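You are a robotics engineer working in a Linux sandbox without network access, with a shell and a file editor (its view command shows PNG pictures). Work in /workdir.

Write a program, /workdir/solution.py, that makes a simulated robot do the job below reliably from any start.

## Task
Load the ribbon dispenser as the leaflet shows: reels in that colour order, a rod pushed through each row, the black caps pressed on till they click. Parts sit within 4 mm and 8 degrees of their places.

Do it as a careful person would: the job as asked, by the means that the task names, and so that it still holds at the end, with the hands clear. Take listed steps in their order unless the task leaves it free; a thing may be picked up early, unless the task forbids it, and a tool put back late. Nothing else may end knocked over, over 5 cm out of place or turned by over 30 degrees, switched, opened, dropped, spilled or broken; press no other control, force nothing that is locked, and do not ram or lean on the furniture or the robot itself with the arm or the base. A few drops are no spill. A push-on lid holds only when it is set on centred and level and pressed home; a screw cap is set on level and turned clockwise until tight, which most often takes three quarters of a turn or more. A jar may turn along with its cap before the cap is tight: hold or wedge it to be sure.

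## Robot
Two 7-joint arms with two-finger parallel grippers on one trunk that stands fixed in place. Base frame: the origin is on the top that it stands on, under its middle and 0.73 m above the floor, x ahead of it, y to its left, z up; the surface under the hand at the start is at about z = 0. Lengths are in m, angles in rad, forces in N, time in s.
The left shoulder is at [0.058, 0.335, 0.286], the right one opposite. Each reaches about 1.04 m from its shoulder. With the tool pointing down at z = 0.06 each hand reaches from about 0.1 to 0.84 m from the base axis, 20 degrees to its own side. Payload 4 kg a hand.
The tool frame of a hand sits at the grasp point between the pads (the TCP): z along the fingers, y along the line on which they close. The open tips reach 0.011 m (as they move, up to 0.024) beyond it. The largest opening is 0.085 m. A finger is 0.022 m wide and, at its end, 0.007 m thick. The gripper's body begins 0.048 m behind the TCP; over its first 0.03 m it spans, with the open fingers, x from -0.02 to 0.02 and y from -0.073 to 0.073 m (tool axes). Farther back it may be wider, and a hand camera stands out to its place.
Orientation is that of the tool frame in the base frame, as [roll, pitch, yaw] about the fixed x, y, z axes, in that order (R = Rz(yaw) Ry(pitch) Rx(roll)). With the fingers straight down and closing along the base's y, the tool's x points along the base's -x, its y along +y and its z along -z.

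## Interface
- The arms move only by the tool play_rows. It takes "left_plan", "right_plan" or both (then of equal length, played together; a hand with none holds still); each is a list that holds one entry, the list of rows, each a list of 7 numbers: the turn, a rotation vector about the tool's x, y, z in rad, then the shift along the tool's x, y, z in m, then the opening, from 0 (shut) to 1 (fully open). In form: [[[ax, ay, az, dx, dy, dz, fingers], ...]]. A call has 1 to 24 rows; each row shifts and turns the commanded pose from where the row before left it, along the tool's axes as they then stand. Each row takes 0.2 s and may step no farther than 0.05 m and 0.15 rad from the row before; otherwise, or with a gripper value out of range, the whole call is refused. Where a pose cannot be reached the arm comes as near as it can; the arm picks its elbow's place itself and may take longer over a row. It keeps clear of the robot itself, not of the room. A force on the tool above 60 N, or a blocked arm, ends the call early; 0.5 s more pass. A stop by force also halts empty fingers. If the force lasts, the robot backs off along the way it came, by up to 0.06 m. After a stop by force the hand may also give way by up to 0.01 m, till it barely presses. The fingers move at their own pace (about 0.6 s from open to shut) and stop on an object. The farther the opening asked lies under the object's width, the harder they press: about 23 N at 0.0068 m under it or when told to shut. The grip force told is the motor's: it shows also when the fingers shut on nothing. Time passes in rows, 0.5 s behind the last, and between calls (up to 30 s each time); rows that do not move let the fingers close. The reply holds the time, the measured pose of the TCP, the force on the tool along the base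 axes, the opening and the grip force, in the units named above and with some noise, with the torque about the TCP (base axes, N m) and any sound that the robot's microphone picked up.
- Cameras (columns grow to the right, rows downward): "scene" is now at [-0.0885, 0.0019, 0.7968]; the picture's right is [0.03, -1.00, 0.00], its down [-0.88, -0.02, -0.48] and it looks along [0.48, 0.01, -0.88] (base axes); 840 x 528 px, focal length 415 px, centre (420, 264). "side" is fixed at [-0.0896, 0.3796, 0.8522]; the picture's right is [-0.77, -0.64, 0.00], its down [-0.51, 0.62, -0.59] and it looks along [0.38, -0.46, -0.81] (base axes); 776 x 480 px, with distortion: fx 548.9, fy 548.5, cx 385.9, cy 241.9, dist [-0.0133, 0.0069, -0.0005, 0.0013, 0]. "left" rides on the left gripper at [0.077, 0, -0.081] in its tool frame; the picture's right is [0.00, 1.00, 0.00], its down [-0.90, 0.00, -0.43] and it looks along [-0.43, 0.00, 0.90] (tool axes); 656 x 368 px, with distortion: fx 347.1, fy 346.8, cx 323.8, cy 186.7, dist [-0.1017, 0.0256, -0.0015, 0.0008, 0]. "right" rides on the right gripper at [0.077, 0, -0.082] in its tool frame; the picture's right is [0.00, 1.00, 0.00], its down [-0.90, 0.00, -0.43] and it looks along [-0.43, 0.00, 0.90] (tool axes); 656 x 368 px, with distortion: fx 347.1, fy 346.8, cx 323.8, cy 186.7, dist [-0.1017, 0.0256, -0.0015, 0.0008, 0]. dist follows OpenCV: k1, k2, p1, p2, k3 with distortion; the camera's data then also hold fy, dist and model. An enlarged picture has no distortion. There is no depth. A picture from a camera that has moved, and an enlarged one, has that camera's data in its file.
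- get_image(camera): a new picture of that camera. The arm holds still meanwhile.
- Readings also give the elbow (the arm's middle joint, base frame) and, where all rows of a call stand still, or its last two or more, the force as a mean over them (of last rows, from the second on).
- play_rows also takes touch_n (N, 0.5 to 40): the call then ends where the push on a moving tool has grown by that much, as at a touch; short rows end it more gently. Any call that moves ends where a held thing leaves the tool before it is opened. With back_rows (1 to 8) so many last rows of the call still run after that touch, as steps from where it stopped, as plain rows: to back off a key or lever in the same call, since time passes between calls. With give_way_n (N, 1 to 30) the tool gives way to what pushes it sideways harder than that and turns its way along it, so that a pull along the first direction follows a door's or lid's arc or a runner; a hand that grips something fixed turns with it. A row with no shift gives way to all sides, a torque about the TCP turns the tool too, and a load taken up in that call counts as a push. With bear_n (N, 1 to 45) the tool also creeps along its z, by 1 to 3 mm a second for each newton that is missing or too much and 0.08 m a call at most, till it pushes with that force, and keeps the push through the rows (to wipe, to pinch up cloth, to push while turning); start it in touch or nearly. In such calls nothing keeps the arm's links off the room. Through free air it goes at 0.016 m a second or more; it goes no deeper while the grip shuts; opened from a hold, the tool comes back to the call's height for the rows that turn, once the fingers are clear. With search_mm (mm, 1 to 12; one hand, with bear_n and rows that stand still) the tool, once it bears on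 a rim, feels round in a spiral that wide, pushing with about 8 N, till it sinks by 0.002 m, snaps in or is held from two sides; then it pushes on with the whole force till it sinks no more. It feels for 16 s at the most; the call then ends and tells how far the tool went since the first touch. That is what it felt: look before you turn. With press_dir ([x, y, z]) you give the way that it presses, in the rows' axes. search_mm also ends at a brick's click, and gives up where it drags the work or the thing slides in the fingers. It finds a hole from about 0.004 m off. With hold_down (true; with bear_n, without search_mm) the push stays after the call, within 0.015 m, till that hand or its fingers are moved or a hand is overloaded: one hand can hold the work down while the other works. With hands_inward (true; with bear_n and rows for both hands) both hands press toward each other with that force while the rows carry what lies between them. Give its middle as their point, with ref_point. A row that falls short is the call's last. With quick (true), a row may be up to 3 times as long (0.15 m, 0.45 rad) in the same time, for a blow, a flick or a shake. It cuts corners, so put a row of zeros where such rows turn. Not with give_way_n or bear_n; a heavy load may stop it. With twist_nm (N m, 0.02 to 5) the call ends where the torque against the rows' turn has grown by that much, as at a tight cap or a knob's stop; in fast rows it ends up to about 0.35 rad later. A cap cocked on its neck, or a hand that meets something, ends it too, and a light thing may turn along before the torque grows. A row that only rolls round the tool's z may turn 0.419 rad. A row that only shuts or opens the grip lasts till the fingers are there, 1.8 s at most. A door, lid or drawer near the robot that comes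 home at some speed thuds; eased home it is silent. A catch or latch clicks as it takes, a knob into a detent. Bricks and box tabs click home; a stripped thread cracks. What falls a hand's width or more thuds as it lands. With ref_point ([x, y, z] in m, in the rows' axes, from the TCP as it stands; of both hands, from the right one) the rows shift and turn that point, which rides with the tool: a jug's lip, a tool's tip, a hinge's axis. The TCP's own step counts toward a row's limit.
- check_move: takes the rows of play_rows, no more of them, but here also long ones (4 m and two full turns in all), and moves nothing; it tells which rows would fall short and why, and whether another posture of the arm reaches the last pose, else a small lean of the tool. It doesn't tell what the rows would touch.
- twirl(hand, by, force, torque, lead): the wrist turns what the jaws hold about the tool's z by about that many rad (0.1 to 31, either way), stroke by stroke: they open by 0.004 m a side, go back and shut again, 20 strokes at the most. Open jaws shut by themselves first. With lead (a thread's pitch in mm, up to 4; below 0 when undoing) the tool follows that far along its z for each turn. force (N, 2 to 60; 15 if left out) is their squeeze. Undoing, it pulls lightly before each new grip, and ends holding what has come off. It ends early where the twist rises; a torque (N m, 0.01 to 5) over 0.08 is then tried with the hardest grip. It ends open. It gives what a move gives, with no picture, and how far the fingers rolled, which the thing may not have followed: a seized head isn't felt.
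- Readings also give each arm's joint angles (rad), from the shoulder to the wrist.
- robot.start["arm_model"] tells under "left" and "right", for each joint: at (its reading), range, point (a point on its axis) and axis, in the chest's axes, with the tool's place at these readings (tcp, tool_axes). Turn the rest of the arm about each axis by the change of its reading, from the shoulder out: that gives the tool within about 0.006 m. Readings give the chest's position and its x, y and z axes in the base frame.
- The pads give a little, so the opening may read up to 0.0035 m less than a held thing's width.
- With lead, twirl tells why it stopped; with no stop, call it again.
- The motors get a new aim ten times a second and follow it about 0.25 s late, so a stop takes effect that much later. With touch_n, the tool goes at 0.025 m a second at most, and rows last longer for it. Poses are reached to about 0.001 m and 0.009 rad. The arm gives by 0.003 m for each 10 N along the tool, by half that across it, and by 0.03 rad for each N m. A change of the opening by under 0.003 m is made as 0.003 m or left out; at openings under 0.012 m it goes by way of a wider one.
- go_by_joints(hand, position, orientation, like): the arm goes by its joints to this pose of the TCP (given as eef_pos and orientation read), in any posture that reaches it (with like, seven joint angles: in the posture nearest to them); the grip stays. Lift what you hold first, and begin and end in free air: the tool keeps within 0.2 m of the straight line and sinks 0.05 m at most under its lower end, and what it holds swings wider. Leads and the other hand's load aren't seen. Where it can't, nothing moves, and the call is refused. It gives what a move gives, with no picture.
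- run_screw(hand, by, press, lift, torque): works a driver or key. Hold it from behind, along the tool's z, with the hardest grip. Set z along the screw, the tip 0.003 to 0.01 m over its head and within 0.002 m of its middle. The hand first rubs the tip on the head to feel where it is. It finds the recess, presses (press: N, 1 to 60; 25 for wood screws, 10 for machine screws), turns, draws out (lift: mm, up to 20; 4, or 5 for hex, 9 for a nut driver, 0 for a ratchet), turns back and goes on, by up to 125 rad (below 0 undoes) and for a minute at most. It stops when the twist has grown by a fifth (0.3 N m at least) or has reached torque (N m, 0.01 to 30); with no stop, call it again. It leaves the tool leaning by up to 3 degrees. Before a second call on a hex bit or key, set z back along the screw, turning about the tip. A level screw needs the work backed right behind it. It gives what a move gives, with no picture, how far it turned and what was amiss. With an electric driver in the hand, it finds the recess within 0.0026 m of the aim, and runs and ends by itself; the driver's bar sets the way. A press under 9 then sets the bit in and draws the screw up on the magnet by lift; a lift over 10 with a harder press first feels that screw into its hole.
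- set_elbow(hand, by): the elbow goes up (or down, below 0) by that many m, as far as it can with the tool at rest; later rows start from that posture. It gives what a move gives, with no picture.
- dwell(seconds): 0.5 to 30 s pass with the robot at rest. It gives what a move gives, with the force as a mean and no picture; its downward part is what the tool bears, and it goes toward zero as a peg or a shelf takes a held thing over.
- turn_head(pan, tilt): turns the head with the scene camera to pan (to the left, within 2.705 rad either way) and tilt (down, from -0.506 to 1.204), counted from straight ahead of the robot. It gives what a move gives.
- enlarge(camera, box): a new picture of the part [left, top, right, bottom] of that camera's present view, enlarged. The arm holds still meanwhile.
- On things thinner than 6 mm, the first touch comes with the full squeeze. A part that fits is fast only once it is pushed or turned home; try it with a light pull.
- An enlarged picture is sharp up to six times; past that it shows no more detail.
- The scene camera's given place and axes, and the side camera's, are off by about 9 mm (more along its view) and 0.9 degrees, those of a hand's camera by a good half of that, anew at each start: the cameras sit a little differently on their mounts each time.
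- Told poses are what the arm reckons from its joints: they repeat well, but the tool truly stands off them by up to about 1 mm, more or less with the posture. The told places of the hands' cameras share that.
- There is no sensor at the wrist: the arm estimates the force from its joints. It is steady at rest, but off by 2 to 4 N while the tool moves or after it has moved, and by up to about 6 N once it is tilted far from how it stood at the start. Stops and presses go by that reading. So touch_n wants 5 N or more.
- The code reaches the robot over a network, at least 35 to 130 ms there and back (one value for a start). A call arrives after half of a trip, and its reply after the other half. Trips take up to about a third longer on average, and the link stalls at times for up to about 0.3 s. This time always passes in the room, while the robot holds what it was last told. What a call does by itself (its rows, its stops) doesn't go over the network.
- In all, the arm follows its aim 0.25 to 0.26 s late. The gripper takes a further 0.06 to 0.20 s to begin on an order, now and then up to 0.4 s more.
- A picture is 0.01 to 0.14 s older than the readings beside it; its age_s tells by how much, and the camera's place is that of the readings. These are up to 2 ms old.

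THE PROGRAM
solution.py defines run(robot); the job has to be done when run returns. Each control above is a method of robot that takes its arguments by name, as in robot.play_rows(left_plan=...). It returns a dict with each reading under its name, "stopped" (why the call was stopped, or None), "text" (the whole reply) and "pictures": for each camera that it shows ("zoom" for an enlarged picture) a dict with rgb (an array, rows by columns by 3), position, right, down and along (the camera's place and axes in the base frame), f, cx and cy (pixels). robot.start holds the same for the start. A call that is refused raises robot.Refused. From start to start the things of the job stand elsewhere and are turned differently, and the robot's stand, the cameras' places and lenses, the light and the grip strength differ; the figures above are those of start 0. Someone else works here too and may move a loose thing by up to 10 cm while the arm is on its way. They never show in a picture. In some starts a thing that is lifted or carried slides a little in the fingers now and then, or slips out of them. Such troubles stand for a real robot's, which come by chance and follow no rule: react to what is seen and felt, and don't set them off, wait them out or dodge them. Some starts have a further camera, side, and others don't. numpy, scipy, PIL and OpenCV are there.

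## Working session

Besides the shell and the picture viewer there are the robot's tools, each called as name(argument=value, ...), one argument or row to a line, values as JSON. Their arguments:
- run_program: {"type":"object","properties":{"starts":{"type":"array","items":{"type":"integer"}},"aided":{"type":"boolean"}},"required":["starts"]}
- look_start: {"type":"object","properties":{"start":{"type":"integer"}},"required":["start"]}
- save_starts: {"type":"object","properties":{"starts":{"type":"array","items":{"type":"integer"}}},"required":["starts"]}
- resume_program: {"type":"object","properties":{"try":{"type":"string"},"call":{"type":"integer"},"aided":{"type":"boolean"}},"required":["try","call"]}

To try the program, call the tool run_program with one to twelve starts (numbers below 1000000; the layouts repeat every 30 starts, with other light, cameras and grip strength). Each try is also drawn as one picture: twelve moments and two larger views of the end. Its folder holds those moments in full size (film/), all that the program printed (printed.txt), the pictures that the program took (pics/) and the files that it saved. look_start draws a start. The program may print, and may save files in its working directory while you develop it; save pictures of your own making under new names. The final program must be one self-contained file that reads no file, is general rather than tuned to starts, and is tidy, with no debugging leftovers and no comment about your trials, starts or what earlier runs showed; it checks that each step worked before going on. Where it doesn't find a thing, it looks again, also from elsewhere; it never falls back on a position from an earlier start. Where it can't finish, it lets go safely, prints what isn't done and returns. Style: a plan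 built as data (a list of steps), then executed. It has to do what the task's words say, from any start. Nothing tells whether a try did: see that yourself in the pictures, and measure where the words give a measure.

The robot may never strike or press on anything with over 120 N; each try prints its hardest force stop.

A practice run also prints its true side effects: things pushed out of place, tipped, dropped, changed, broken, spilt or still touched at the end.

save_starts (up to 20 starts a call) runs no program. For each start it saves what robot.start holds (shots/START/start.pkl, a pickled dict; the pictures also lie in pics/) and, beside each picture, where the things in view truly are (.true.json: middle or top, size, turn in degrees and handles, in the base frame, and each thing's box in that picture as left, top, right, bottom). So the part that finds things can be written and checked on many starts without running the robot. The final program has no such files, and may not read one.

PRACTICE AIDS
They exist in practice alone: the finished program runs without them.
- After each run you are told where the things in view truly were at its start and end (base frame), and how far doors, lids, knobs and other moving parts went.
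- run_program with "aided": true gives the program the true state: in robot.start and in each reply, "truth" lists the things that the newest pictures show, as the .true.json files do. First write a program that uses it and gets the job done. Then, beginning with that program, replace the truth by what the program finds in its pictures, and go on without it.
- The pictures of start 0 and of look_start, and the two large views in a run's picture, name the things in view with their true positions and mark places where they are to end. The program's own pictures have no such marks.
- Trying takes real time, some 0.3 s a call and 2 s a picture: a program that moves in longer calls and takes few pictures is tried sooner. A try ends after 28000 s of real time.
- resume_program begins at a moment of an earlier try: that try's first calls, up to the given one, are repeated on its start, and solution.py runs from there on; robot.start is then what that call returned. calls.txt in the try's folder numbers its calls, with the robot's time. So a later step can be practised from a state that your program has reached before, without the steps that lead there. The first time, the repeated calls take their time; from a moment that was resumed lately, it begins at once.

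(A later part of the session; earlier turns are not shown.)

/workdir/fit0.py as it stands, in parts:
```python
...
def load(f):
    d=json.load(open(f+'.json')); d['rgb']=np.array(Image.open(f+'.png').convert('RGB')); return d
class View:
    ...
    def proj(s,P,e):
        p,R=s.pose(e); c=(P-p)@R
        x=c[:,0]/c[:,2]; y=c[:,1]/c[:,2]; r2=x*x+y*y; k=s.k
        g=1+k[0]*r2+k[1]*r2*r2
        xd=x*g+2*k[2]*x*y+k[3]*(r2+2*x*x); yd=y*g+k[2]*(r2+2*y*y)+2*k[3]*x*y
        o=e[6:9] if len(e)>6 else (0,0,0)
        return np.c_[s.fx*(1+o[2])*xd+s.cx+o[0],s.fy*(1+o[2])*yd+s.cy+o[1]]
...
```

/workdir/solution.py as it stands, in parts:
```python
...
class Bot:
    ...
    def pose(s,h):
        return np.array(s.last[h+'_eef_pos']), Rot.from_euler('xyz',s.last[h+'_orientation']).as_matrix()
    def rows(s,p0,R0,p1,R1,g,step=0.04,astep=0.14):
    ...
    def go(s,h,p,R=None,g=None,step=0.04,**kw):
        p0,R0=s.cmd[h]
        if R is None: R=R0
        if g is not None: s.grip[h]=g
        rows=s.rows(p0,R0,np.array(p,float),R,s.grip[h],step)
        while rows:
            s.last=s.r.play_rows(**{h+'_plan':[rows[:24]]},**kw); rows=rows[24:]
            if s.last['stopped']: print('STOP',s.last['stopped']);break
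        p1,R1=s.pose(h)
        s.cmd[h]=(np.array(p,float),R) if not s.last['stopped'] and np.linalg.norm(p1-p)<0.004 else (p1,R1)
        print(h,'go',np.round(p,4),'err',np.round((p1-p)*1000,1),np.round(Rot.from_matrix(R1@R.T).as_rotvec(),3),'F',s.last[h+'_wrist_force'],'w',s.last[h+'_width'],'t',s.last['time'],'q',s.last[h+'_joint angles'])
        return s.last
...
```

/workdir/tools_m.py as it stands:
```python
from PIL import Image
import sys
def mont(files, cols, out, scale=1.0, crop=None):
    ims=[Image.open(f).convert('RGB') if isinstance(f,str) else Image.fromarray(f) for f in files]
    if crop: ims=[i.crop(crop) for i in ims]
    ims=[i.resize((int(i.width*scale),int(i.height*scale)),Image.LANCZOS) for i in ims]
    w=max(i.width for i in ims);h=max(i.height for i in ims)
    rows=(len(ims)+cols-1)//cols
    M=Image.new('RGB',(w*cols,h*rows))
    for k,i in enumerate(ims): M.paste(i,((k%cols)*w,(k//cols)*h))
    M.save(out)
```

run_program(
  starts=[0],
)

```text
start 0: the program ran to its end; ended at 85 s after 96 calls; force stops 0; side effects: none; picture: runs/006_start0/film.png
truly, at the start (base frame, m): green ribbon reel middle [0.292, 0.246, 0.036], turned 0.0 degrees; teal ribbon reel middle [0.387, 0.09, 0.036], turned 0.0 degrees; blue ribbon reel middle [0.292, 0.142, 0.036], turned 0.0 degrees; purple ribbon reel middle [0.387, 0.194, 0.036], turned 0.0 degrees; wooden rod middle [0.253, -0.287, 0.027], turned -157.0 degrees; pink ribbon reel middle [0.292, 0.194, 0.036], turned 0.0 degrees; red ribbon reel middle [0.387, 0.246, 0.036], turned 0.0 degrees; orange ribbon reel middle [0.292, 0.09, 0.036], turned 0.0 degrees; yellow ribbon reel middle [0.387, 0.142, 0.036], turned 0.0 degrees; wooden rod middle [0.211, -0.288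, 0.027], turned -157.0 degrees; black end cap middle [0.222, 0.054, 0.022], turned 0.0 degrees; black end cap middle [0.222, 0.109, 0.022], turned 0.0 degrees; ribbon leaflet middle [0.599, -0.146, 0.133], turned -90.0 degrees; ribbon dispenser middle [0.335, -0.07, 0.036], turned -90.0 degrees; ribbon work board middle [0.325, -0.07, 0.013], turned -90.0 degrees
truly, at the end (base frame, m): green ribbon reel middle [0.292, 0.246, 0.036], turned 0.0 degrees; teal ribbon reel middle [0.387, 0.09, 0.036], turned 0.0 degrees; blue ribbon reel middle [0.292, 0.143, 0.036], turned 36.0 degrees; purple ribbon reel middle [0.387, 0.194, 0.036], turned 0.0 degrees; wooden rod middle [0.253, -0.288, 0.027], turned -160.0 degrees; pink ribbon reel middle [0.292, 0.194, 0.036], turned 0.0 degrees; red ribbon reel middle [0.387, 0.246, 0.036], turned 0.0 degrees; orange ribbon reel middle [0.291, 0.11, 0.036], turned 76.0 degrees; yellow ribbon reel middle [0.387, 0.142, 0.036], turned 0.0 degrees; wooden rod middle [0.211, -0.288, 0.027], turned -160.0 degrees; black end cap middle [0.222, 0.054, 0.022], turned 0.0 degrees; black end cap middle [0.222, 0.109, 0.022], turned 0.0 degrees; ribbon work board middle [0.325, -0.07, 0.013], turned -90.0 degrees; ribbon dispenser middle [0.335, -0.07, 0.036], turned -90.0 degrees; ribbon leaflet middle [0.599, -0.146, 0.133], turned -90.0 degrees
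01] F [0.4, 0.4, 0.4] w 0.0853 t 67.3 q [0.684, 0.641, -0.332, 1.784, 0.286, 0.764, 0.393]
left go [ 0.3385 -0.0265  0.09  ] err [-0.2 -0.1 -0.9] [ 0.    -0.002 -0.003] F [0.3, 0.4, 0.4] w 0.0853 t 68.1 q [0.684, 0.641, -0.332, 1.784, 0.286, 0.764, 0.393]
left go [0.375 0.005 0.09 ] err [ 0.1  0.1 -0.8] [-0.002  0.    -0.005] F [0.5, 0.9, 0.7] w 0.0853 t 69.1 q [0.569, 0.642, -0.344, 1.784, 0.295, 0.764, 0.513]
left go [ 0.375 -0.027  0.09 ] err [ 0.2 -1.  -0.6] [-0.    -0.002 -0.005] F [-0.8, -0.4, 1.3] w 0.0853 t 70.0 q [0.63, 0.682, -0.337, 1.696, 0.295, 0.812, 0.473]
left go [ 0.375 -0.07   0.11 ] err [-0.8 -1.  -0.7] [ 0.002 -0.002 -0.005] F [2.4, 1.2, 0.4] w 0.0853 t 71.0 q [0.698, 0.709, -0.344, 1.557, 0.281, 0.925, 0.442]
left go [ 0.375 -0.16   0.11 ] err [ 0.1 -1.  -1. ] [ 0.003 -0.002 -0.005] F [-0.7, 1.0, 1.8] w 0.0853 t 72.2 q [0.836, 0.855, -0.328, 1.244, 0.281, 1.087, 0.387]
left go [ 0.375 -0.16   0.075] err [-0.7 -1.1 13.6] [-0.258  0.004 -0.002] F [1.7, 1.1, 0.4] w 0.0853 t 73.6 q [1.007, 1.11, -0.227, 0.784, 0.342, 1.583, 0.379]
left go [ 0.335 -0.17   0.08 ] err [39.5  9.   8.7] [-0.258  0.004 -0.002] F [1.6, 1.2, 0.3] w 0.0853 t 74.5 q [1.007, 1.11, -0.227, 0.784, 0.342, 1.583, 0.379]
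left go [ 0.295 -0.16   0.075] err [78.4 -1.4 13.9] [-0.25   0.004 -0.002] F [1.2, 0.7, 1.1] w 0.0853 t 75.3 q [1.012, 1.117, -0.225, 0.771, 0.342, 1.595, 0.379]
left go [ 0.335 -0.16   0.13 ] err [0.3 0.9 0.1] [-0.002 -0.006 -0.001] F [0.2, -0.5, -0.6] w 0.0853 t 76.7 q [0.88, 0.778, -0.333, 1.326, 0.269, 1.075, 0.321]
left go [0.292 0.09  0.13 ] err [-0.6  1.2 -0.7] [-0.004 -0.006 -0.001] F [0.4, 0.1, 1.2] w 0.0853 t 78.7 q [0.483, 0.36, -0.396, 2.131, 0.218, 0.682, 0.545]
left go [0.292 0.09  0.085] err [ 0.3  0.2 -1.2] [-0.    -0.002 -0.001] F [-0.5, -0.6, 0.9] w 0.0853 t 79.7 q [0.541, 0.466, -0.337, 2.178, 0.298, 0.538, 0.471]
left go [0.292 0.167 0.085] err [-0.   1.1 -1. ] [-0.003 -0.004 -0.002] F [0.0, -0.3, 1.0] w 0.0853 t 80.8 q [0.323, 0.393, -0.354, 2.335, 0.307, 0.45, 0.644]
left go [0.222 0.09  0.085] err [ 0.2  0.5 -0.9] [ 0.002 -0.006  0.001] F [1.0, 0.6, 1.0] w 0.0853 t 82.2 q [0.716, 0.4, -0.332, 2.313, 0.3, 0.464, 0.279]
left go [0.222 0.065 0.05 ] err [ 0.5  0.4 -0.9] [-0.003 -0.006  0.002] F [-0.6, -0.1, 2.1] w 0.0853 t 83.5 q [1.073, 0.763, -0.18, 1.868, 0.337, 1.026, 0.084]
left go [0.222 0.13  0.075] err [ 0.5  0.1 -0.9] [-0.001 -0.004 -0.   ] F [-1.1, 0.3, 2.1] w 0.0853 t 85.1 q [0.648, 0.386, -0.298, 2.423, 0.321, 0.363, 0.344]
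```

```bash
cd /workdir; d=$(ls -d runs/* | tail -1); echo $d; sed 's/ q .*//; s/left go//; s/w 0.0853//' $d/printed.txt; ls $d/pics/ | grep png | tr '\n' ' '
```

```text
runs/006_start0
right go [ 0.36 -0.37  0.25] err [0. 0. 0.] [0.002 0.    0.002] F [1.0, 0.9, -0.1]  t 3.0
 [0.335 0.03  0.15 ] err [ 0.3 -0.1 -1. ] [ 0.004 -0.001 -0.004] F [2.9, -0.2, 0.7]  t 6.0
--
 [ 0.346 -0.093  0.13 ] err [ 0.3  0.5 -0.5] [-0.    -0.003 -0.003] F [0.4, -0.1, 1.5]  t 8.1
 [ 0.346 -0.093  0.11 ] err [-0.6 -0.9 -0.2] [-0.    -0.003 -0.003] F [0.4, -0.2, 0.8]  t 10.0
 [ 0.346 -0.093  0.106] err [-0.5 -1.  -0.2] [ 0.002 -0.003 -0.003] F [1.4, 0.2, 1.5]  t 11.0
 [ 0.346 -0.093  0.102] err [-0.3  0.  -0. ] [ 0.002 -0.003 -0.003] F [1.4, 0.3, 2.7]  t 12.6
 [ 0.346 -0.093  0.098] err [-0.5 -0.5 -0.2] [ 0.002 -0.003 -0.003] F [0.4, 0.3, 2.4]  t 13.6
 [ 0.346 -0.093  0.09 ] err [-0.2 -0.7 -0.8] [-0.    -0.003 -0.003] F [-0.8, -0.4, 1.4]  t 14.7
--
 [ 0.2983 -0.1183  0.13  ] err [-0.1 -0.5  0.5] [-0.    -0.004 -0.003] F [0.0, 0.4, 1.8]  t 15.7
 [ 0.2983 -0.1183  0.11  ] err [ 0.  -0.9 -0.8] [ 0.002 -0.003 -0.005] F [0.5, 0.6, 2.2]  t 16.9
 [ 0.2983 -0.1183  0.106 ] err [ 0.  -1.1 -0.2] [-0.    -0.003 -0.003] F [-0.5, 0.8, 2.4]  t 17.9
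 [ 0.2983 -0.1183  0.102 ] err [ 0.1 -0.5 -0.8] [ 0.002 -0.003 -0.003] F [1.2, -0.6, 1.3]  t 19.4
 [ 0.2983 -0.1183  0.098 ] err [-0.2 -0.5 -0.7] [ 0.002 -0.003 -0.003] F [1.0, -0.8, 2.5]  t 20.4
 [ 0.2983 -0.1183  0.09  ] err [ 0.  -1.1 -0.3] [ 0.002 -0.003 -0.003] F [0.9, 0.7, 0.1]  t 21.6
--
 [ 0.3601 -0.0287  0.13  ] err [-0.7 -0.4 -0.3] [-0.003 -0.001 -0.005] F [0.0, 0.0, 1.0]  t 22.8
 [ 0.3601 -0.0287  0.11  ] err [ 0.3 -0.4 -0.8] [-0.    -0.002 -0.003] F [2.0, 0.2, 0.9]  t 23.9
 [ 0.3601 -0.0287  0.106 ] err [-0.4 -0.2 -0.4] [ 0.002 -0.002 -0.003] F [0.1, 0.1, 1.5]  t 24.9
 [ 0.3601 -0.0287  0.102 ] err [-0.3 -0.8 -0.2] [-0.    -0.002 -0.003] F [0.0, 0.4, 1.8]  t 26.5
 [ 0.3601 -0.0287  0.098 ] err [-0.1 -0.6 -1. ] [-0.    -0.001 -0.003] F [-0.1, 0.6, 1.7]  t 27.5
 [ 0.3601 -0.0287  0.09  ] err [-0.2 -0.9 -1.2] [ 0.002 -0.001 -0.003] F [-0.1, 0.2, 1.5]  t 28.6
--
 [ 0.3435 -0.0471  0.13  ] err [-0.8 -1.1 -0.6] [-0.    -0.004 -0.005] F [0.4, 1.0, 0.7]  t 29.7
 [ 0.3435 -0.0471  0.11  ] err [-0.2 -0.4 -0.8] [-0.    -0.002 -0.003] F [-0.1, 0.6, 1.1]  t 30.9
 [ 0.3435 -0.0471  0.106 ] err [-0.3 -0.4 -0.6] [-0.    -0.002 -0.003] F [0.6, 0.0, 0.1]  t 31.8
 [ 0.3435 -0.0471  0.102 ] err [-0.2 -0.5 -0.9] [ 0.002 -0.002 -0.003] F [0.2, 0.4, 1.0]  t 33.4
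 [ 0.3435 -0.0471  0.098 ] err [-0.3 -0.6 -0.5] [-0.    -0.002 -0.003] F [0.3, 0.9, 1.5]  t 34.4
 [ 0.3435 -0.0471  0.09  ] err [-0.4 -0.7 -1. ] [-0.    -0.002 -0.003] F [1.5, 0.2, 0.5]  t 35.6
--
 [ 0.3385 -0.0265  0.13  ] err [-0.9  0.1 -0.9] [-0.002 -0.002 -0.003] F [0.5, 0.4, 1.1]  t 36.5
 [ 0.3385 -0.0265  0.11  ] err [-0.1 -0.4 -1.1] [-0.    -0.002 -0.003] F [1.3, 1.6, 0.5]  t 37.7
 [ 0.3385 -0.0265  0.106 ] err [ 0.2 -0.6 -1.2] [-0.    -0.002 -0.003] F [1.4, 0.5, 1.0]  t 38.7
 [ 0.3385 -0.0265  0.102 ] err [ 0.  -0.1 -0.8] [-0.    -0.002 -0.003] F [1.4, -0.3, 0.9]  t 40.3
 [ 0.3385 -0.0265  0.098 ] err [ 0.1 -0.6 -0.9] [-0.    -0.002 -0.003] F [-0.3, -0.1, 0.4]  t 41.2
 [ 0.3385 -0.0265  0.09  ] err [-0.3 -0.3 -1. ] [ 0.002 -0.002 -0.003] F [0.1, 0.0, 0.7]  t 42.4
small
 [ 0.3385 -0.0265  0.09  ] err [-0.2 -0.4 -0.8] [-0.    -0.002 -0.003] F [0.1, -0.1, 0.7]  t 43.2
 [ 0.3385 -0.0263  0.09  ] err [-0.2 -0.6 -0.8] [-0.    -0.002 -0.003] F [0.1, 0.0, 0.8]  t 44.0
 [ 0.3385 -0.0261  0.09  ] err [-0.2 -0.8 -0.8] [-0.    -0.002 -0.003] F [0.1, 0.0, 0.7]  t 44.7
 [ 0.3385 -0.0259  0.09  ] err [-0.2 -1.  -0.8] [-0.    -0.002 -0.003] F [0.1, 0.0, 0.7]  t 45.5
 [ 0.3385 -0.0257  0.09  ] err [-0.2 -1.2 -0.8] [-0.    -0.002 -0.003] F [0.1, 0.0, 0.7]  t 46.3
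 [ 0.3385 -0.0255  0.09  ] err [-0.1 -0.2 -0.9] [-0.    -0.002 -0.003] F [0.4, 0.0, 0.6]  t 47.0
 [ 0.3385 -0.0253  0.09  ] err [-0.1 -0.5 -0.8] [-0.    -0.002 -0.003] F [0.4, 0.0, 0.5]  t 47.8
 [ 0.3385 -0.0251  0.09  ] err [-0.1 -0.7 -0.9] [-0.    -0.002 -0.003] F [0.4, 0.0, 0.6]  t 48.7
 [ 0.3385 -0.0249  0.09  ] err [-0.1 -0.9 -0.8] [-0.    -0.002 -0.003] F [0.4, -0.1, 0.6]  t 49.5
 [ 0.3385 -0.0247  0.09  ] err [-0.1 -1.1 -0.9] [-0.    -0.002 -0.003] F [0.4, 0.0, 0.5]  t 50.2
 [ 0.3385 -0.0245  0.09  ] err [ 0.1 -0.3 -0.8] [-0.    -0.002 -0.003] F [0.2, -0.6, 0.2]  t 51.0
 [ 0.3385 -0.0243  0.09  ] err [ 0.  -0.5 -0.7] [-0.    -0.002 -0.003] F [0.2, -0.6, 0.2]  t 51.8
 [ 0.3385 -0.0245  0.09  ] err [ 0.  -0.3 -0.8] [-0.    -0.002 -0.003] F [0.2, -0.7, 0.2]  t 52.6
 [ 0.3385 -0.0247  0.09  ] err [ 0.  -0.1 -0.8] [-0.    -0.002 -0.003] F [0.2, -0.6, 0.2]  t 53.3
 [ 0.3385 -0.0249  0.09  ] err [-0.1 -1.1 -0.7] [-0.    -0.002 -0.003] F [0.1, 0.1, 0.0]  t 54.1
 [ 0.3385 -0.0251  0.09  ] err [-0.1 -0.9 -0.8] [-0.    -0.002 -0.003] F [0.1, 0.1, 0.1]  t 54.9
 [ 0.3385 -0.0253  0.09  ] err [ 0.  -0.7 -0.7] [-0.    -0.002 -0.003] F [0.0, 0.1, 0.1]  t 55.7
 [ 0.3385 -0.0255  0.09  ] err [ 0.  -0.5 -0.7] [-0.    -0.002 -0.003] F [0.1, 0.1, 0.0]  t 56.5
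 [ 0.3385 -0.0257  0.09  ] err [-0.1 -0.3 -0.7] [-0.    -0.002 -0.003] F [0.1, 0.1, 0.1]  t 57.2
 [ 0.3385 -0.0259  0.09  ] err [-0.2 -0.8 -0.8] [-0.    -0.002 -0.003] F [0.9, -0.3, -0.4]  t 58.0
 [ 0.3385 -0.0261  0.09  ] err [-0.2 -0.5 -0.9] [-0.    -0.002 -0.003] F [0.9, -0.3, -0.3]  t 58.8
 [ 0.3385 -0.0263  0.09  ] err [-0.1 -0.3 -0.8] [-0.    -0.002 -0.003] F [0.9, -0.3, -0.4]  t 59.5
 [ 0.3385 -0.0265  0.09  ] err [-0.1 -0.1 -0.9] [-0.    -0.002 -0.003] F [0.9, -0.3, -0.3]  t 60.3
small rot
 [ 0.3385 -0.0265  0.09  ] err [-0.1 -0.2 -0.9] [-0.    -0.002 -0.003] F [0.9, -0.3, -0.3]  t 61.1
 [ 0.3385 -0.0265  0.09  ] err [-0.1 -0.1 -0.9] [-0.    -0.002 -0.005] F [0.8, -0.4, -0.3]  t 61.9
 [ 0.3385 -0.0265  0.09  ] err [-0.2 -0.2 -0.9] [ 0.    -0.002  0.002] F [-0.1, 0.2, 0.3]  t 62.6
 [ 0.3385 -0.0265  0.09  ] err [-0.1 -0.1 -0.9] [ 0.    -0.002 -0.   ] F [-0.1, 0.2, 0.3]  t 63.4
 [ 0.3385 -0.0265  0.09  ] err [-0.1 -0.1 -0.9] [ 0.    -0.002 -0.002] F [-0.2, 0.2, 0.2]  t 64.2
 [ 0.3385 -0.0265  0.09  ] err [-0.1 -0.1 -0.9] [ 0.    -0.002 -0.004] F [-0.1, 0.2, 0.2]  t 65.0
 [ 0.3385 -0.0265  0.09  ] err [-0.2 -0.2 -1. ] [ 0.    -0.002  0.003] F [0.3, 0.4, 0.4]  t 65.8
 [ 0.3385 -0.0265  0.09  ] err [-0.1 -0.1 -0.9] [ 0.    -0.002  0.001] F [0.4, 0.4, 0.4]  t 66.5
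 [ 0.3385 -0.0265  0.09  ] err [-0.1 -0.1 -0.9] [ 0.    -0.002 -0.001] F [0.4, 0.4, 0.4]  t 67.3
 [ 0.3385 -0.0265  0.09  ] err [-0.2 -0.1 -0.9] [ 0.    -0.002 -0.003] F [0.3, 0.4, 0.4]  t 68.1
 [0.375 0.005 0.09 ] err [ 0.1  0.1 -0.8] [-0.002  0.    -0.005] F [0.5, 0.9, 0.7]  t 69.1
 [ 0.375 -0.027  0.09 ] err [ 0.2 -1.  -0.6] [-0.    -0.002 -0.005] F [-0.8, -0.4, 1.3]  t 70.0
 [ 0.375 -0.07   0.11 ] err [-0.8 -1.  -0.7] [ 0.002 -0.002 -0.005] F [2.4, 1.2, 0.4]  t 71.0
 [ 0.375 -0.16   0.11 ] err [ 0.1 -1.  -1. ] [ 0.003 -0.002 -0.005] F [-0.7, 1.0, 1.8]  t 72.2
 [ 0.375 -0.16   0.075] err [-0.7 -1.1 13.6] [-0.258  0.004 -0.002] F [1.7, 1.1, 0.4]  t 73.6
 [ 0.335 -0.17   0.08 ] err [39.5  9.   8.7] [-0.258  0.004 -0.002] F [1.6, 1.2, 0.3]  t 74.5
 [ 0.295 -0.16   0.075] err [78.4 -1.4 13.9] [-0.25   0.004 -0.002] F [1.2, 0.7, 1.1]  t 75.3
 [ 0.335 -0.16   0.13 ] err [0.3 0.9 0.1] [-0.002 -0.006 -0.001] F [0.2, -0.5, -0.6]  t 76.7
 [0.292 0.09  0.13 ] err [-0.6  1.2 -0.7] [-0.004 -0.006 -0.001] F [0.4, 0.1, 1.2]  t 78.7
 [0.292 0.09  0.085] err [ 0.3  0.2 -1.2] [-0.    -0.002 -0.001] F [-0.5, -0.6, 0.9]  t 79.7
 [0.292 0.167 0.085] err [-0.   1.1 -1. ] [-0.003 -0.004 -0.002] F [0.0, -0.3, 1.0]  t 80.8
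 [0.222 0.09  0.085] err [ 0.2  0.5 -0.9] [ 0.002 -0.006  0.001] F [1.0, 0.6, 1.0]  t 82.2
 [0.222 0.065 0.05 ] err [ 0.5  0.4 -0.9] [-0.003 -0.006  0.002] F [-0.6, -0.1, 2.1]  t 83.5
 [0.222 0.13  0.075] err [ 0.5  0.1 -0.9] [-0.001 -0.004 -0.   ] F [-1.1, 0.3, 2.1]  t 85.1
000_left.png 000_right.png 000_scene.png 000_side.png 079_left.png 080_zoom.png 082_zoom.png 087_left.png 088_zoom.png 090_left.png 092_left.png 093_zoom.png 097_left.png 099_left.png 100_zoom.png 102_left.png 103_zoom.png 106_left.png 107_zoom.png 110_left.png 111_zoom.png 
```

```bash
cd /workdir; python3 -c "
from tools_m import *
p='runs/006_start0/pics/'
mont([p+x+'.png' for x in ('080_zoom','087_left','099_left','100_zoom','103_zoom','106_left','107_zoom','111_zoom')],2,'v/a.png',1.0)
"
```

```text
(no output)
```

View /workdir/v/a.png

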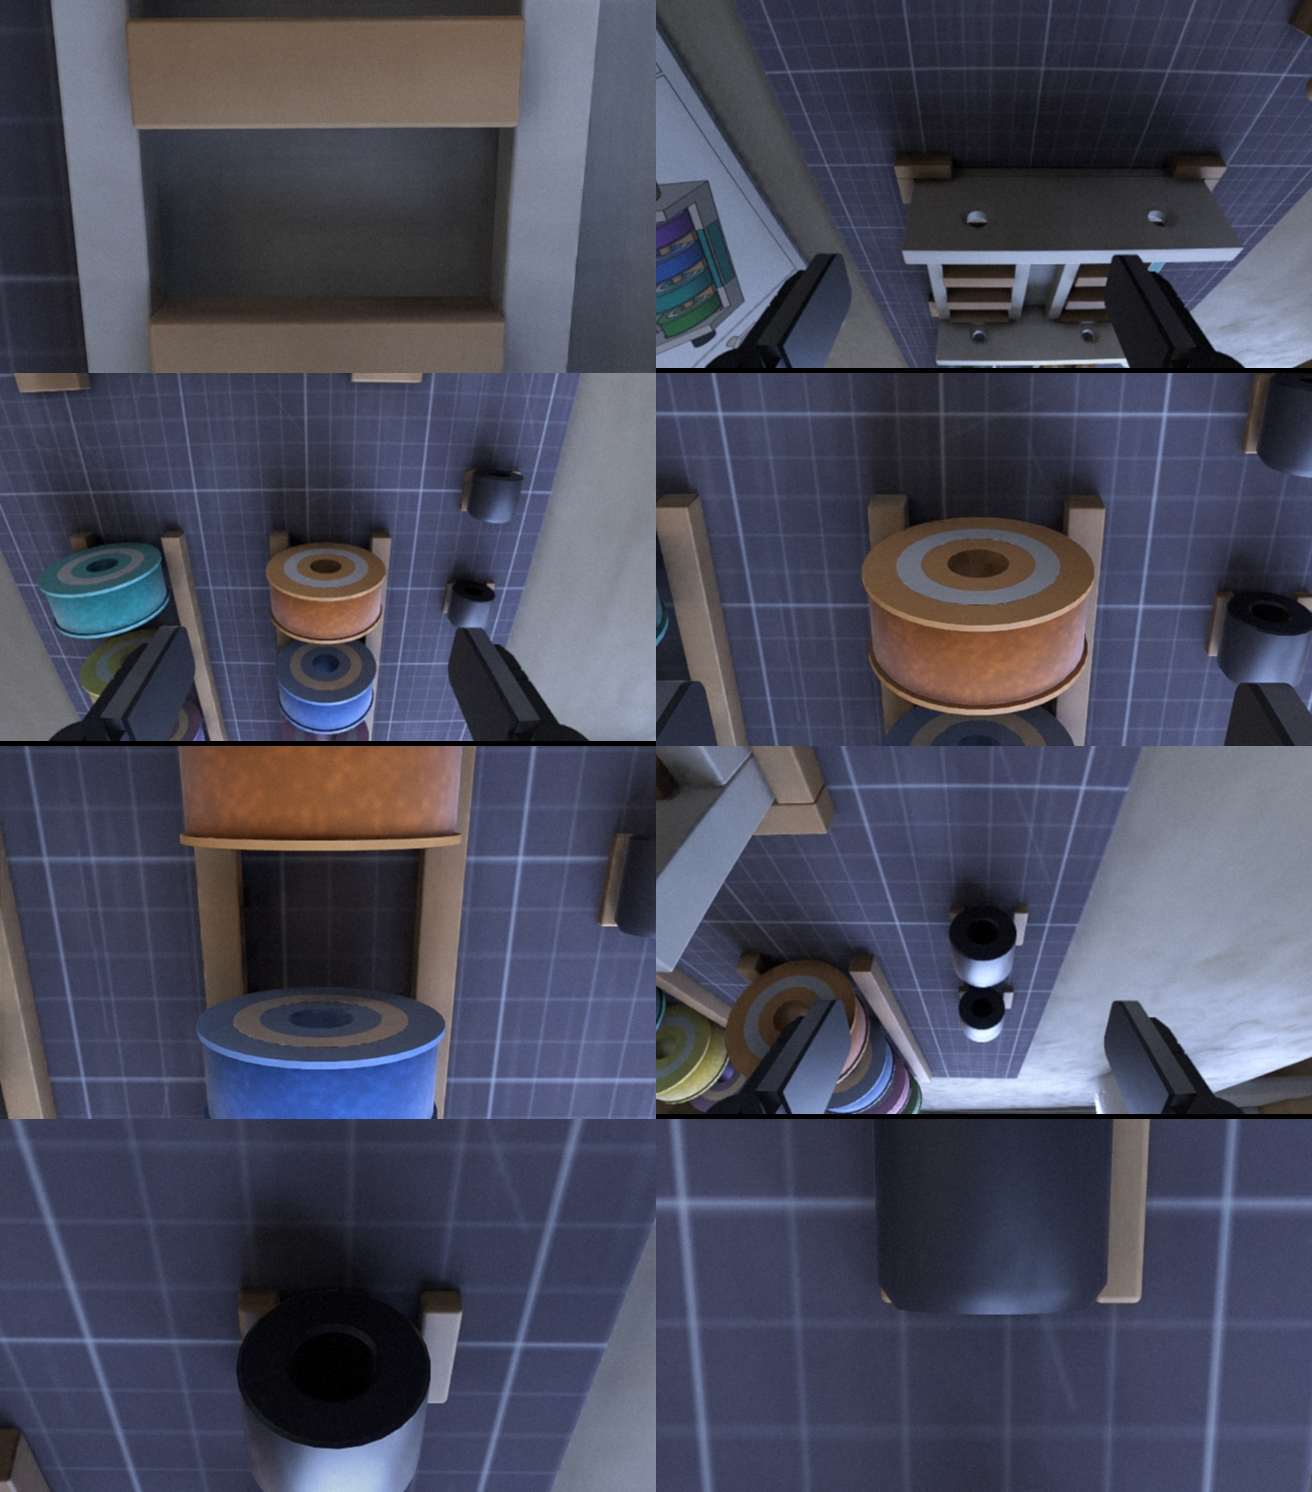

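```bash
cd /workdir; cat > t2.py <<'E'
from fit0 import *
from tools_m import mont
x=np.load('cal0.npy'); E={'l':x[:9],'r':x[9:18]}
def rect(f,h,o,u,v,W,H,s=0.1e-3,gam=.6,tick=5):
    V=View(load(f)); a,b=np.meshgrid((np.arange(W)-W//2)*s,(np.arange(H)-H//2)*s)
    P=np.array(o)+a.reshape(-1,1)*np.array(u)+b.reshape(-1,1)*np.array(v)
    uv=V.proj(P,E[h]).reshape(H,W,2).astype(np.float32)
    im=cv2.remap(V.rgb,uv[...,0],uv[...,1],cv2.INTER_CUBIC); im=(255*(im/255.)**gam).astype(np.uint8)
    g=im.copy(); k=int(round(tick*1e-3/s))
    g[(H//2)%k::k]=(0,255,0); g[:,(W//2)%k::k]=(0,255,0); g[H//2]=(255,0,0); g[:,W//2]=(255,0,0)
    return cv2.addWeighted(im,.65,g,.35,0)
X,Y,Z=np.eye(3)
o=[rect('runs/004_start0/pics/017_right','r',[.335+.04,-.069-.073,.042],X,-Z,400,300),
rect('runs/006_start0/pics/088_zoom','l',[.3346+.04,-.069-.073,.042],X,-Z,400,300),
rect('runs/005_start0/pics/064_zoom','r',[.335+.04,-.069+.073,.042],X,-Z,400,300),
rect('runs/005_start0/pics/064_zoom','r',[.335-.04,-.069+.073,.042],X,-Z,400,300),
rect('runs/006_start0/pics/080_zoom','l',[.3346+.04,-.069+.016,.0336],X,Y,400,300,s=.15e-3,tick=3),
rect('runs/006_start0/pics/100_zoom','l',[.292,.081,.036],X,-Z,400,300,s=.2e-3),
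rect('runs/006_start0/pics/107_zoom','l',[.222,.046,.022],X,-Z,400,300,gam=.4),
rect('runs/005_start0/pics/076_zoom','r',[.253,-.21,.031],Y,X,400,300),
rect('runs/005_start0/pics/072_right','r',[.253,-.365,.023],Y,X,400,300),
rect('runs/005_start0/pics/070_zoom','r',[.253,-.365,.023],Y,X,400,300),
rect('runs/005_start0/pics/069_right','r',[.253,-.365,.023],Y,X,400,300),
rect('runs/006_start0/pics/111_zoom','l',[.222,.063,.022],Y,X,400,300),
]
mont(o,4,'v/a.png',1.1)
E
python3 t2.py
```

```text
(no output)
```

View /workdir/v/a.png

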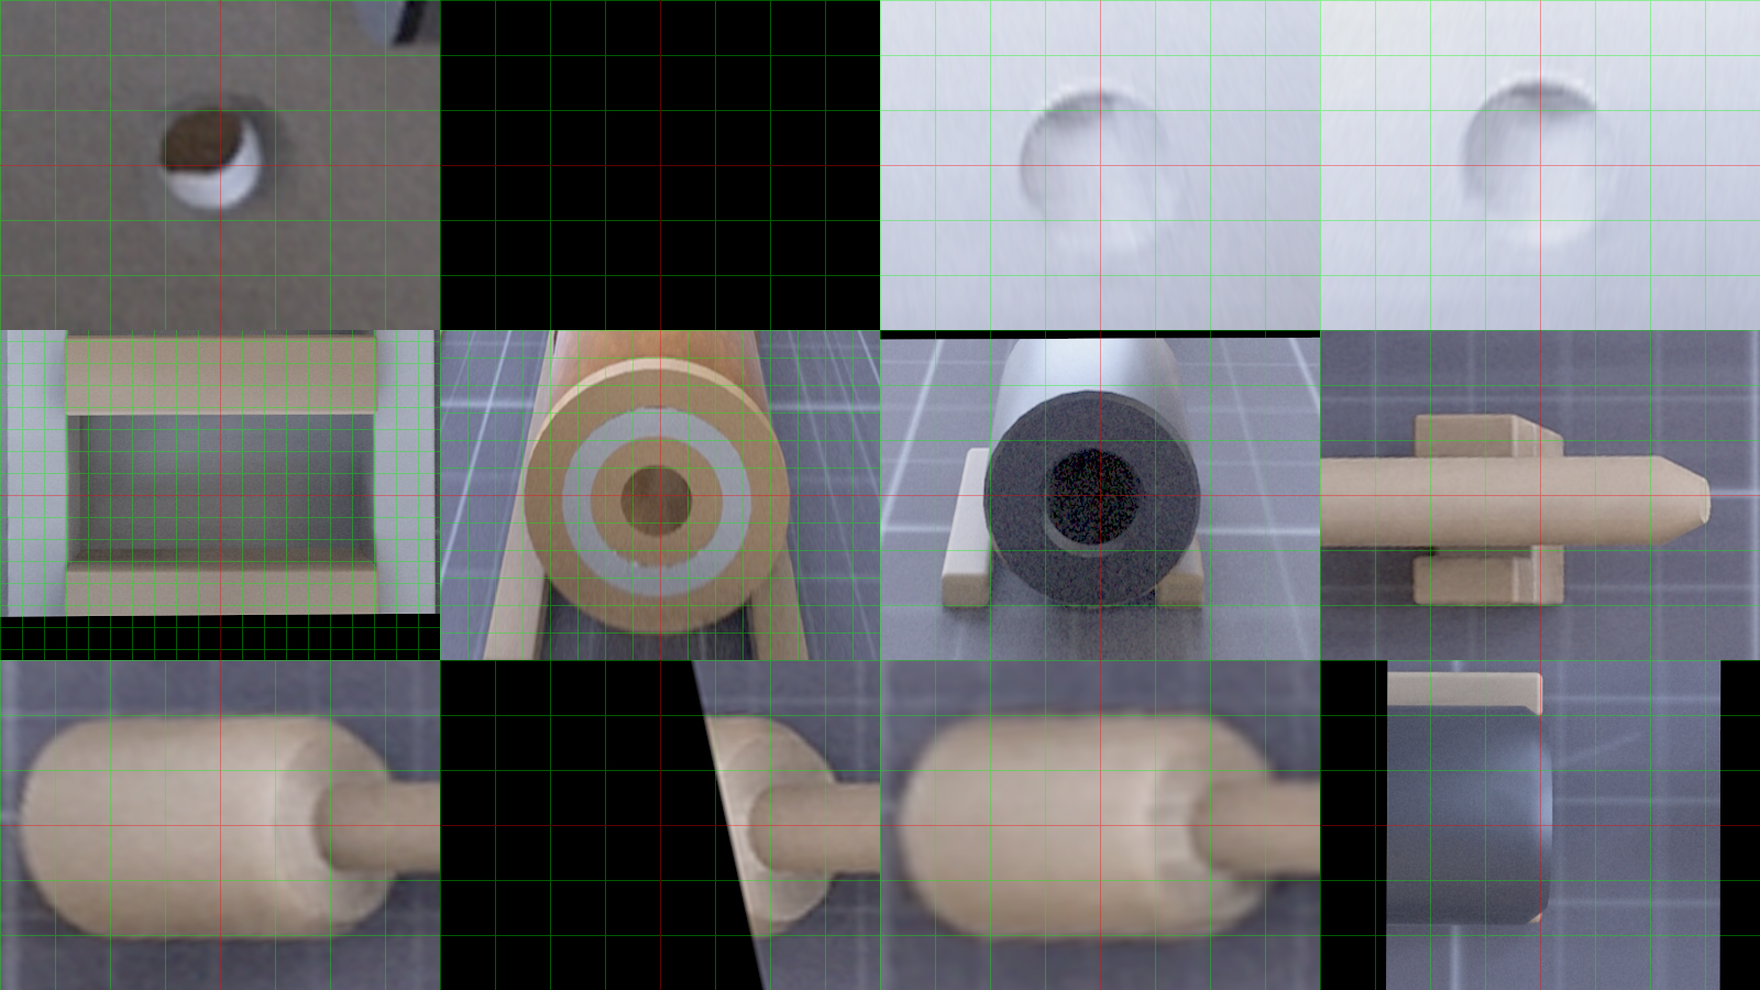

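```bash
mkdir -p /workdir/src; cd /workdir; cat > src/m0.py <<'E'
import numpy as np, pickle
from scipy.spatial.transform import Rotation
X,Y,Z=np.eye(3)
def turn(v): return Rotation.from_rotvec(v).as_matrix()
def rotvec(R): return Rotation.from_matrix(R).as_rotvec()
def unit(v): return v/np.linalg.norm(v)
def frame(x,z=-Z):
    x=unit(np.array(x,float)); z=unit(z-(z@x)*x); return np.column_stack([x,np.cross(z,x),z])
def reach(w):
    return 0.024-0.057*(1-np.sqrt(1-(w/0.114-0.103)**2))
class Arm:
    def __init__(s,robot,side):
        s.robot=robot; s.side=side; s.reply=robot.start
        m=robot.start['arm_model'][side]
        s.shoulder=np.array([*m['point'][0][:2],m['point'][1][2]])+robot.start['chest position']
        s.hand=np.linalg.norm(np.subtract(m['tcp'],m['point'][5]))
        s.p,s.R=s.pose(); s.opening=s.width()
    def pose(s):
        return np.array(s.reply[s.side+'_eef_pos']),Rotation.from_euler('xyz',s.reply[s.side+'_orientation']).as_matrix()
    def width(s): return s.reply[s.side+'_width']
    def force(s): return np.array(s.reply[s.side+'_wrist_force'])
    def span(s,p,R): return np.linalg.norm(p-s.hand*R[:,2]-s.shoulder)
    def lean(s,p,R,axis=Y,least=0.258):
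        axis=axis*np.sign(np.cross(axis,-R[:,2])@(p-s.shoulder+[.1,0,0]))
        for a in np.arange(0,0.9,0.01):
            Q=turn(axis*a)@R
            if s.span(p,Q)>=least: break
        return Q
    def rows(s,way,step,opening):
        out=[];p,R=s.p,s.R;g=float(np.clip(opening/0.085,0,1))
        for p1,R1 in way:
            p0,R0=p,R; rv=rotvec(R0.T@R1)
            n=max(1,int(np.ceil(max(np.linalg.norm(p1-p0)/step,np.linalg.norm(rv)/0.13)-1e-6)))
            for i in range(1,n+1):
                q=p0+(p1-p0)*i/n; Q=R0@turn(rv*i/n)
                if i<n: Q=s.lean(q,Q,least=0.252)
                d=rotvec(R.T@Q); k=int(np.linalg.norm(d)/0.145)+1
                for j in range(k):
                    out.append([*map(float,d/k),*map(float,R.T@(q-p)/k),g]); R=R@turn(d/k)
                p=q
        return out
    def go(s,*way,step=0.04,opening=None,free=True,**kw):
        if opening is not None: s.opening=opening
        way=[(np.array(p,float),R) for p,R in way]
        rows=s.rows(way,step,s.opening)
        sounds=''
        for i in range(0,len(rows),24):
            s.reply=s.robot.play_rows(**{s.side+'_plan':[rows[i:i+24]]},**kw)
            ex=[l for l in s.reply['text'].split('\n') if not l.startswith(('left','right','chest','head','time'))]
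            if ex: print('   TEXT',ex)
            if s.reply['stopped']: break
        p,R=s.pose(); tp,tR=way[-1]
        print(s.side[0],np.round(tp,4),'e',np.round((p-tp)*1000,1),np.round(rotvec(R@tR.T),3),'F',s.force(),'w',s.width(),s.reply[s.side+'_grip_force'],'t',s.reply['time'],s.reply['stopped'] or '', 'q7',s.reply[s.side+'_joint angles'][6],'el',np.round(s.reply[s.side+'_elbow'],2))
        if s.reply['stopped'] or np.linalg.norm(p-tp)>0.008: s.p,s.R=p,R; return False
        s.p,s.R=tp,tR
        if free: s.p=tp+0.5*(p-tp); s.R=turn(0.3*rotvec(R@tR.T))@tR
        return True
    def grip(s,opening): return s.go((s.p,s.R),opening=opening,free=False)
E
cat src/m0.py > solution.py; cat >> solution.py <<'E'
def run(robot):
    L=Arm(robot,'left'); Rt=Arm(robot,'right')
    known={}
    def truth(r,tag):
        for t in r['truth']:
            k=t['name']
            if 'rod' in k or 'cap' in k:
                c=[n for n in known if n.startswith(k)]
                d=[np.linalg.norm(np.subtract(known[n]['centre'],t['centre'])) for n in c]
                k=k+str(len(c)) if len(c)<2 and (not c or min(d)>.005) else c[int(np.argmin(d))]
            if k in known and np.linalg.norm(np.subtract(known[k]['centre'],t['centre']))>0.0019: print('   MOVED',tag,k,known[k]['centre'],t['centre'],t['yaw'],t['tilt'])
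            known[k]=t
    def look(cam,tag): truth(robot.get_image(camera=cam),tag)
    truth(robot.start,'start')
    C=lambda n: np.array(known[n]['centre'])
    D=C('ribbon dispenser')*[1,1,0]
    A=frame(-Y);B=frame(Y)
    Rt.go(([.36,-.40,.25],frame([-1,1,0])))
    order=['yellow','orange','red','pink','purple','blue','teal','green']
    for i,n in enumerate(order):
        n+=' ribbon reel'; print('##',n)
        c=C(n); p=c+.075*Z; L.go((p,L.lean(p,A)),opening=.066)
        look('left','over'); look('scene','over'); c=C(n)
        R=L.lean(c+.013*Z,A); g=c-.013*R[:,2]
        L.go((g+.05*Z,R),(g,R),step=.02); L.grip(0); L.go((g+.055*Z,R),step=.02)
        t=D+[.04 if i<4 else -.04,(i%4-1.5)*.0318,.042]
        L.go((t+.061*Z,L.lean(t+.013*Z,A))); look('left','carried')
        if L.width()<.04: print('LOST'); look('scene','lost'); continue
        t[1]+=L.pose()[0][1]-C(n)[1]
        R=L.R
        for dy in [0,1,-1,2,-2,.5,-.5,1.5,-1.5]:
            q=t+dy*.001*Y-.013*R[:,2]
            L.go((q+.02*Z,R),step=.01)
            L.go((q-.002*Z,R),step=.004,touch_n=6,free=False)
            if L.pose()[0][2]<q[2]+.003: break
        L.grip(.058); L.go((L.p+.055*Z,R),step=.02); look('left','placed')
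    L.go(([.36,D[1]+.25,.15],A))
    look('scene','reels')
    for i in range(2):
        n='wooden rod%d'%i; print('##',n); c=C(n)
        ax=np.array([0,np.cos(.052),np.sin(.052)]); g=c+.025*ax
        p=g+.09*Z; Rt.go((p,Rt.lean(p,B)),opening=.024); look('right','over'); look('scene','over'); c=C(n); g=c+.025*ax
        R=Rt.lean(g+.018*Z,frame(ax),ax); q=g-.019*R[:,2]
        Rt.go((q-.04*R[:,2],R),step=.03); Rt.go((q,R),step=.01,touch_n=8); Rt.grip(0); Rt.go((q+.04*Z,R),step=.02); look('right','lifted')
        h=D+[.04 if i==0 else -.04,-.073,.042]
        g=h-(.0665+.012)*Y; R=Rt.lean(g+.019*Z,B); q=g-.019*R[:,2]
        Rt.go((q+.02*Z,R),(q,R)); look('right','carried'); look('scene','carried')
        Rt.go((q+(.012+.0665-.014)*Y,R),step=.005,touch_n=8,free=False)
        Rt.grip(.024); look('right','part'); Rt.go((Rt.p+.03*Z,R),opening=.024)
        g=h-(.183-.0525-.010)*Y; R=Rt.lean(g+.016*Z,B); q=g-.016*R[:,2]
        Rt.go((q+.03*Z,R),opening=.04); look('right','head'); Rt.go((q,R),step=.01); Rt.grip(0)
        Rt.go((q+.11*Y,R),step=.005,touch_n=8,free=False); look('right','home')
        Rt.grip(.036); Rt.go((Rt.p+.06*Z,R))
    look('scene','rods')
    Rt.go((D+[0,-.15,.12],Rt.lean(D+[0,-.15,.12],frame(-X))))
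E
```

```text
(no output)
```

run_program(
  starts=[0],
  aided=true,
)

```text
start 0: the program ran to its end; ended at 174 s after 155 calls; force stops 0; side effects: none; picture: runs/007_start0/film.png
truly, at the start (base frame, m): green ribbon reel middle [0.292, 0.246, 0.036], turned 0.0 degrees; teal ribbon reel middle [0.387, 0.09, 0.036], turned 0.0 degrees; blue ribbon reel middle [0.292, 0.142, 0.036], turned 0.0 degrees; purple ribbon reel middle [0.387, 0.194, 0.036], turned 0.0 degrees; wooden rod middle [0.253, -0.287, 0.027], turned -157.0 degrees; pink ribbon reel middle [0.292, 0.194, 0.036], turned 0.0 degrees; red ribbon reel middle [0.387, 0.246, 0.036], turned 0.0 degrees; orange ribbon reel middle [0.292, 0.09, 0.036], turned 0.0 degrees; yellow ribbon reel middle [0.387, 0.142, 0.036], turned 0.0 degrees; wooden rod middle [0.211, -0.288, 0.027], turned -157.0 degrees; black end cap middle [0.222, 0.054, 0.022], turned 0.0 degrees; black end cap middle [0.222, 0.109, 0.022], turned 0.0 degrees; ribbon leaflet middle [0.599, -0.146, 0.133], turned -90.0 degrees; ribbon dispenser middle [0.335, -0.07, 0.036], turned -90.0 degrees; ribbon work board middle [0.325, -0.07, 0.013], turned -90.0 degrees
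truly, at the end (base frame, m): green ribbon reel middle [0.296, -0.022, 0.042], turned 0.0 degrees; teal ribbon reel middle [0.296, -0.054, 0.042], turned 0.0 degrees; blue ribbon reel middle [0.295, -0.084, 0.044], turned 31.0 degrees; purple ribbon reel middle [0.295, -0.119, 0.043], turned -41.0 degrees; wooden rod middle [0.374, -0.181, 0.035], turned -167.0 degrees; pink ribbon reel middle [0.376, -0.022, 0.042], turned 0.0 degrees; red ribbon reel middle [0.376, -0.054, 0.042], turned 0.0 degrees; orange ribbon reel middle [0.375, -0.084, 0.044], turned 61.0 degrees; yellow ribbon reel middle [0.374, -0.119, 0.043], turned -46.0 degrees; wooden rod middle [0.294, -0.182, 0.035], turned -177.0 degrees; black end cap middle [0.222, 0.054, 0.022], turned 0.0 degrees; black end cap middle [0.222, 0.109, 0.022], turned 0.0 degrees; ribbon dispenser middle [0.335, -0.07, 0.036], turned -90.0 degrees; ribbon work board middle [0.325, -0.07, 0.013], turned -90.0 degrees; ribbon leaflet middle [0.599, -0.146, 0.133], turned -90.0 degrees
-0.1] w 0.0082 22.7 t 154.0  q7 1.52 el [ 0.27 -0.31  0.65]
r [ 0.217  -0.264   0.0853] e [-0.4  0.7  0.4] [-0.001  0.001  0.003] F [ 0.7  0.6 -0.6] w 0.0082 22.3 t 155.0  q7 1.491 el [ 0.22 -0.31  0.68]
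   MOVED lifted wooden rod1 [0.211, -0.288, 0.026] [0.211, -0.287, 0.066] -169.0 87
r [ 0.295  -0.2215  0.061 ] e [0.1 0.3 0.2] [-0.    -0.004 -0.002] F [ 1.3 -0.1 -0.5] w 0.0082 22.6 t 156.6  q7 1.143 el [ 0.22 -0.27  0.67]
   MOVED carried wooden rod1 [0.211, -0.287, 0.066] [0.295, -0.246, 0.042] 180.0 90
r [ 0.295 -0.157  0.061] e [ 0.1 -0.4 -0.5] [-0.    -0.002 -0.002] F [-0.2 -1.   1.3] w 0.0082 22.6 t 159.9  q7 0.998 el [ 0.21 -0.22  0.66]
r [ 0.295 -0.157  0.061] e [ 0.1 -0.5 -0.5] [-0.    -0.002 -0.002] F [-0.2 -1.2  1.4] w 0.0235 0.1 t 160.9  q7 0.998 el [ 0.21 -0.22  0.66]
   MOVED part blue ribbon reel [0.296, -0.086, 0.042] [0.295, -0.084, 0.044] 31.0 95
   MOVED part purple ribbon reel [0.296, -0.117, 0.042] [0.295, -0.119, 0.043] -33.0 86
   MOVED part wooden rod1 [0.295, -0.246, 0.042] [0.295, -0.182, 0.035] -171.0 82
r [ 0.295 -0.157  0.091] e [-0.1 -0.7  0.2] [-0.    -0.004 -0.002] F [-0.5  0.4 -0.1] w 0.0235 0.2 t 161.8  q7 0.984 el [ 0.18 -0.24  0.68]
r [ 0.2952 -0.2635  0.088 ] e [-0.3 -0.5  0.4] [ 0.001 -0.004 -0.002] F [1.  0.  0.8] w 0.0405 0.2 t 163.1  q7 1.337 el [ 0.18 -0.3   0.69]
r [ 0.2952 -0.2635  0.058 ] e [-0.2  0.  -0.6] [-0.002 -0.001 -0.002] F [ 0.3 -0.4  1.3] w 0.0405 0.0 t 164.5  q7 1.337 el [ 0.22 -0.29  0.67]
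r [ 0.2951 -0.2635  0.0577] e [ 0.1 -0.1  0.6] [-0.001 -0.003 -0.001] F [ 0.2 -0.4  0.2] w 0.0 15.9 t 165.7  q7 1.337 el [ 0.22 -0.29  0.67]
   TEXT ["stopped in row 12 (right hand): the force on the tool changed by as much as was asked; the commanded pose now lies on the row's line, as far along as the tool got"]
r [ 0.2952 -0.1535  0.058 ] e [  0.4 -63.6   1. ] [-0.    -0.003 -0.002] F [ 1.5 -0.2  2.6] w 0.0 15.5 t 168.6 stopped in row 12 (right hand): the force on the tool changed by as much as was asked; the commanded pose now lies on the row's line, as far along as the tool got q7 1.218 el [ 0.22 -0.26  0.67]
r [ 0.2956 -0.2171  0.059 ] e [-0.1 -0.2 -1.3] [0. 0. 0.] F [ 1.1 -0.4  1. ] w 0.036 0.1 t 169.8  q7 1.22 el [ 0.22 -0.25  0.67]
r [ 0.2956 -0.2171  0.119 ] e [ 0.1 -0.4 -0.8] [-0.     0.004  0.007] F [ 1.2 -0.6  0.4] w 0.036 0.1 t 170.8  q7 1.19 el [ 0.15 -0.29  0.7 ]
r [ 0.335 -0.22   0.12 ] e [ 0.4  0.2 -1.3] [0.    0.003 0.006] F [-0.5  0.1  0.5] w 0.036 0.1 t 174.1  q7 2.581 el [ 0.19 -0.32  0.69]
```

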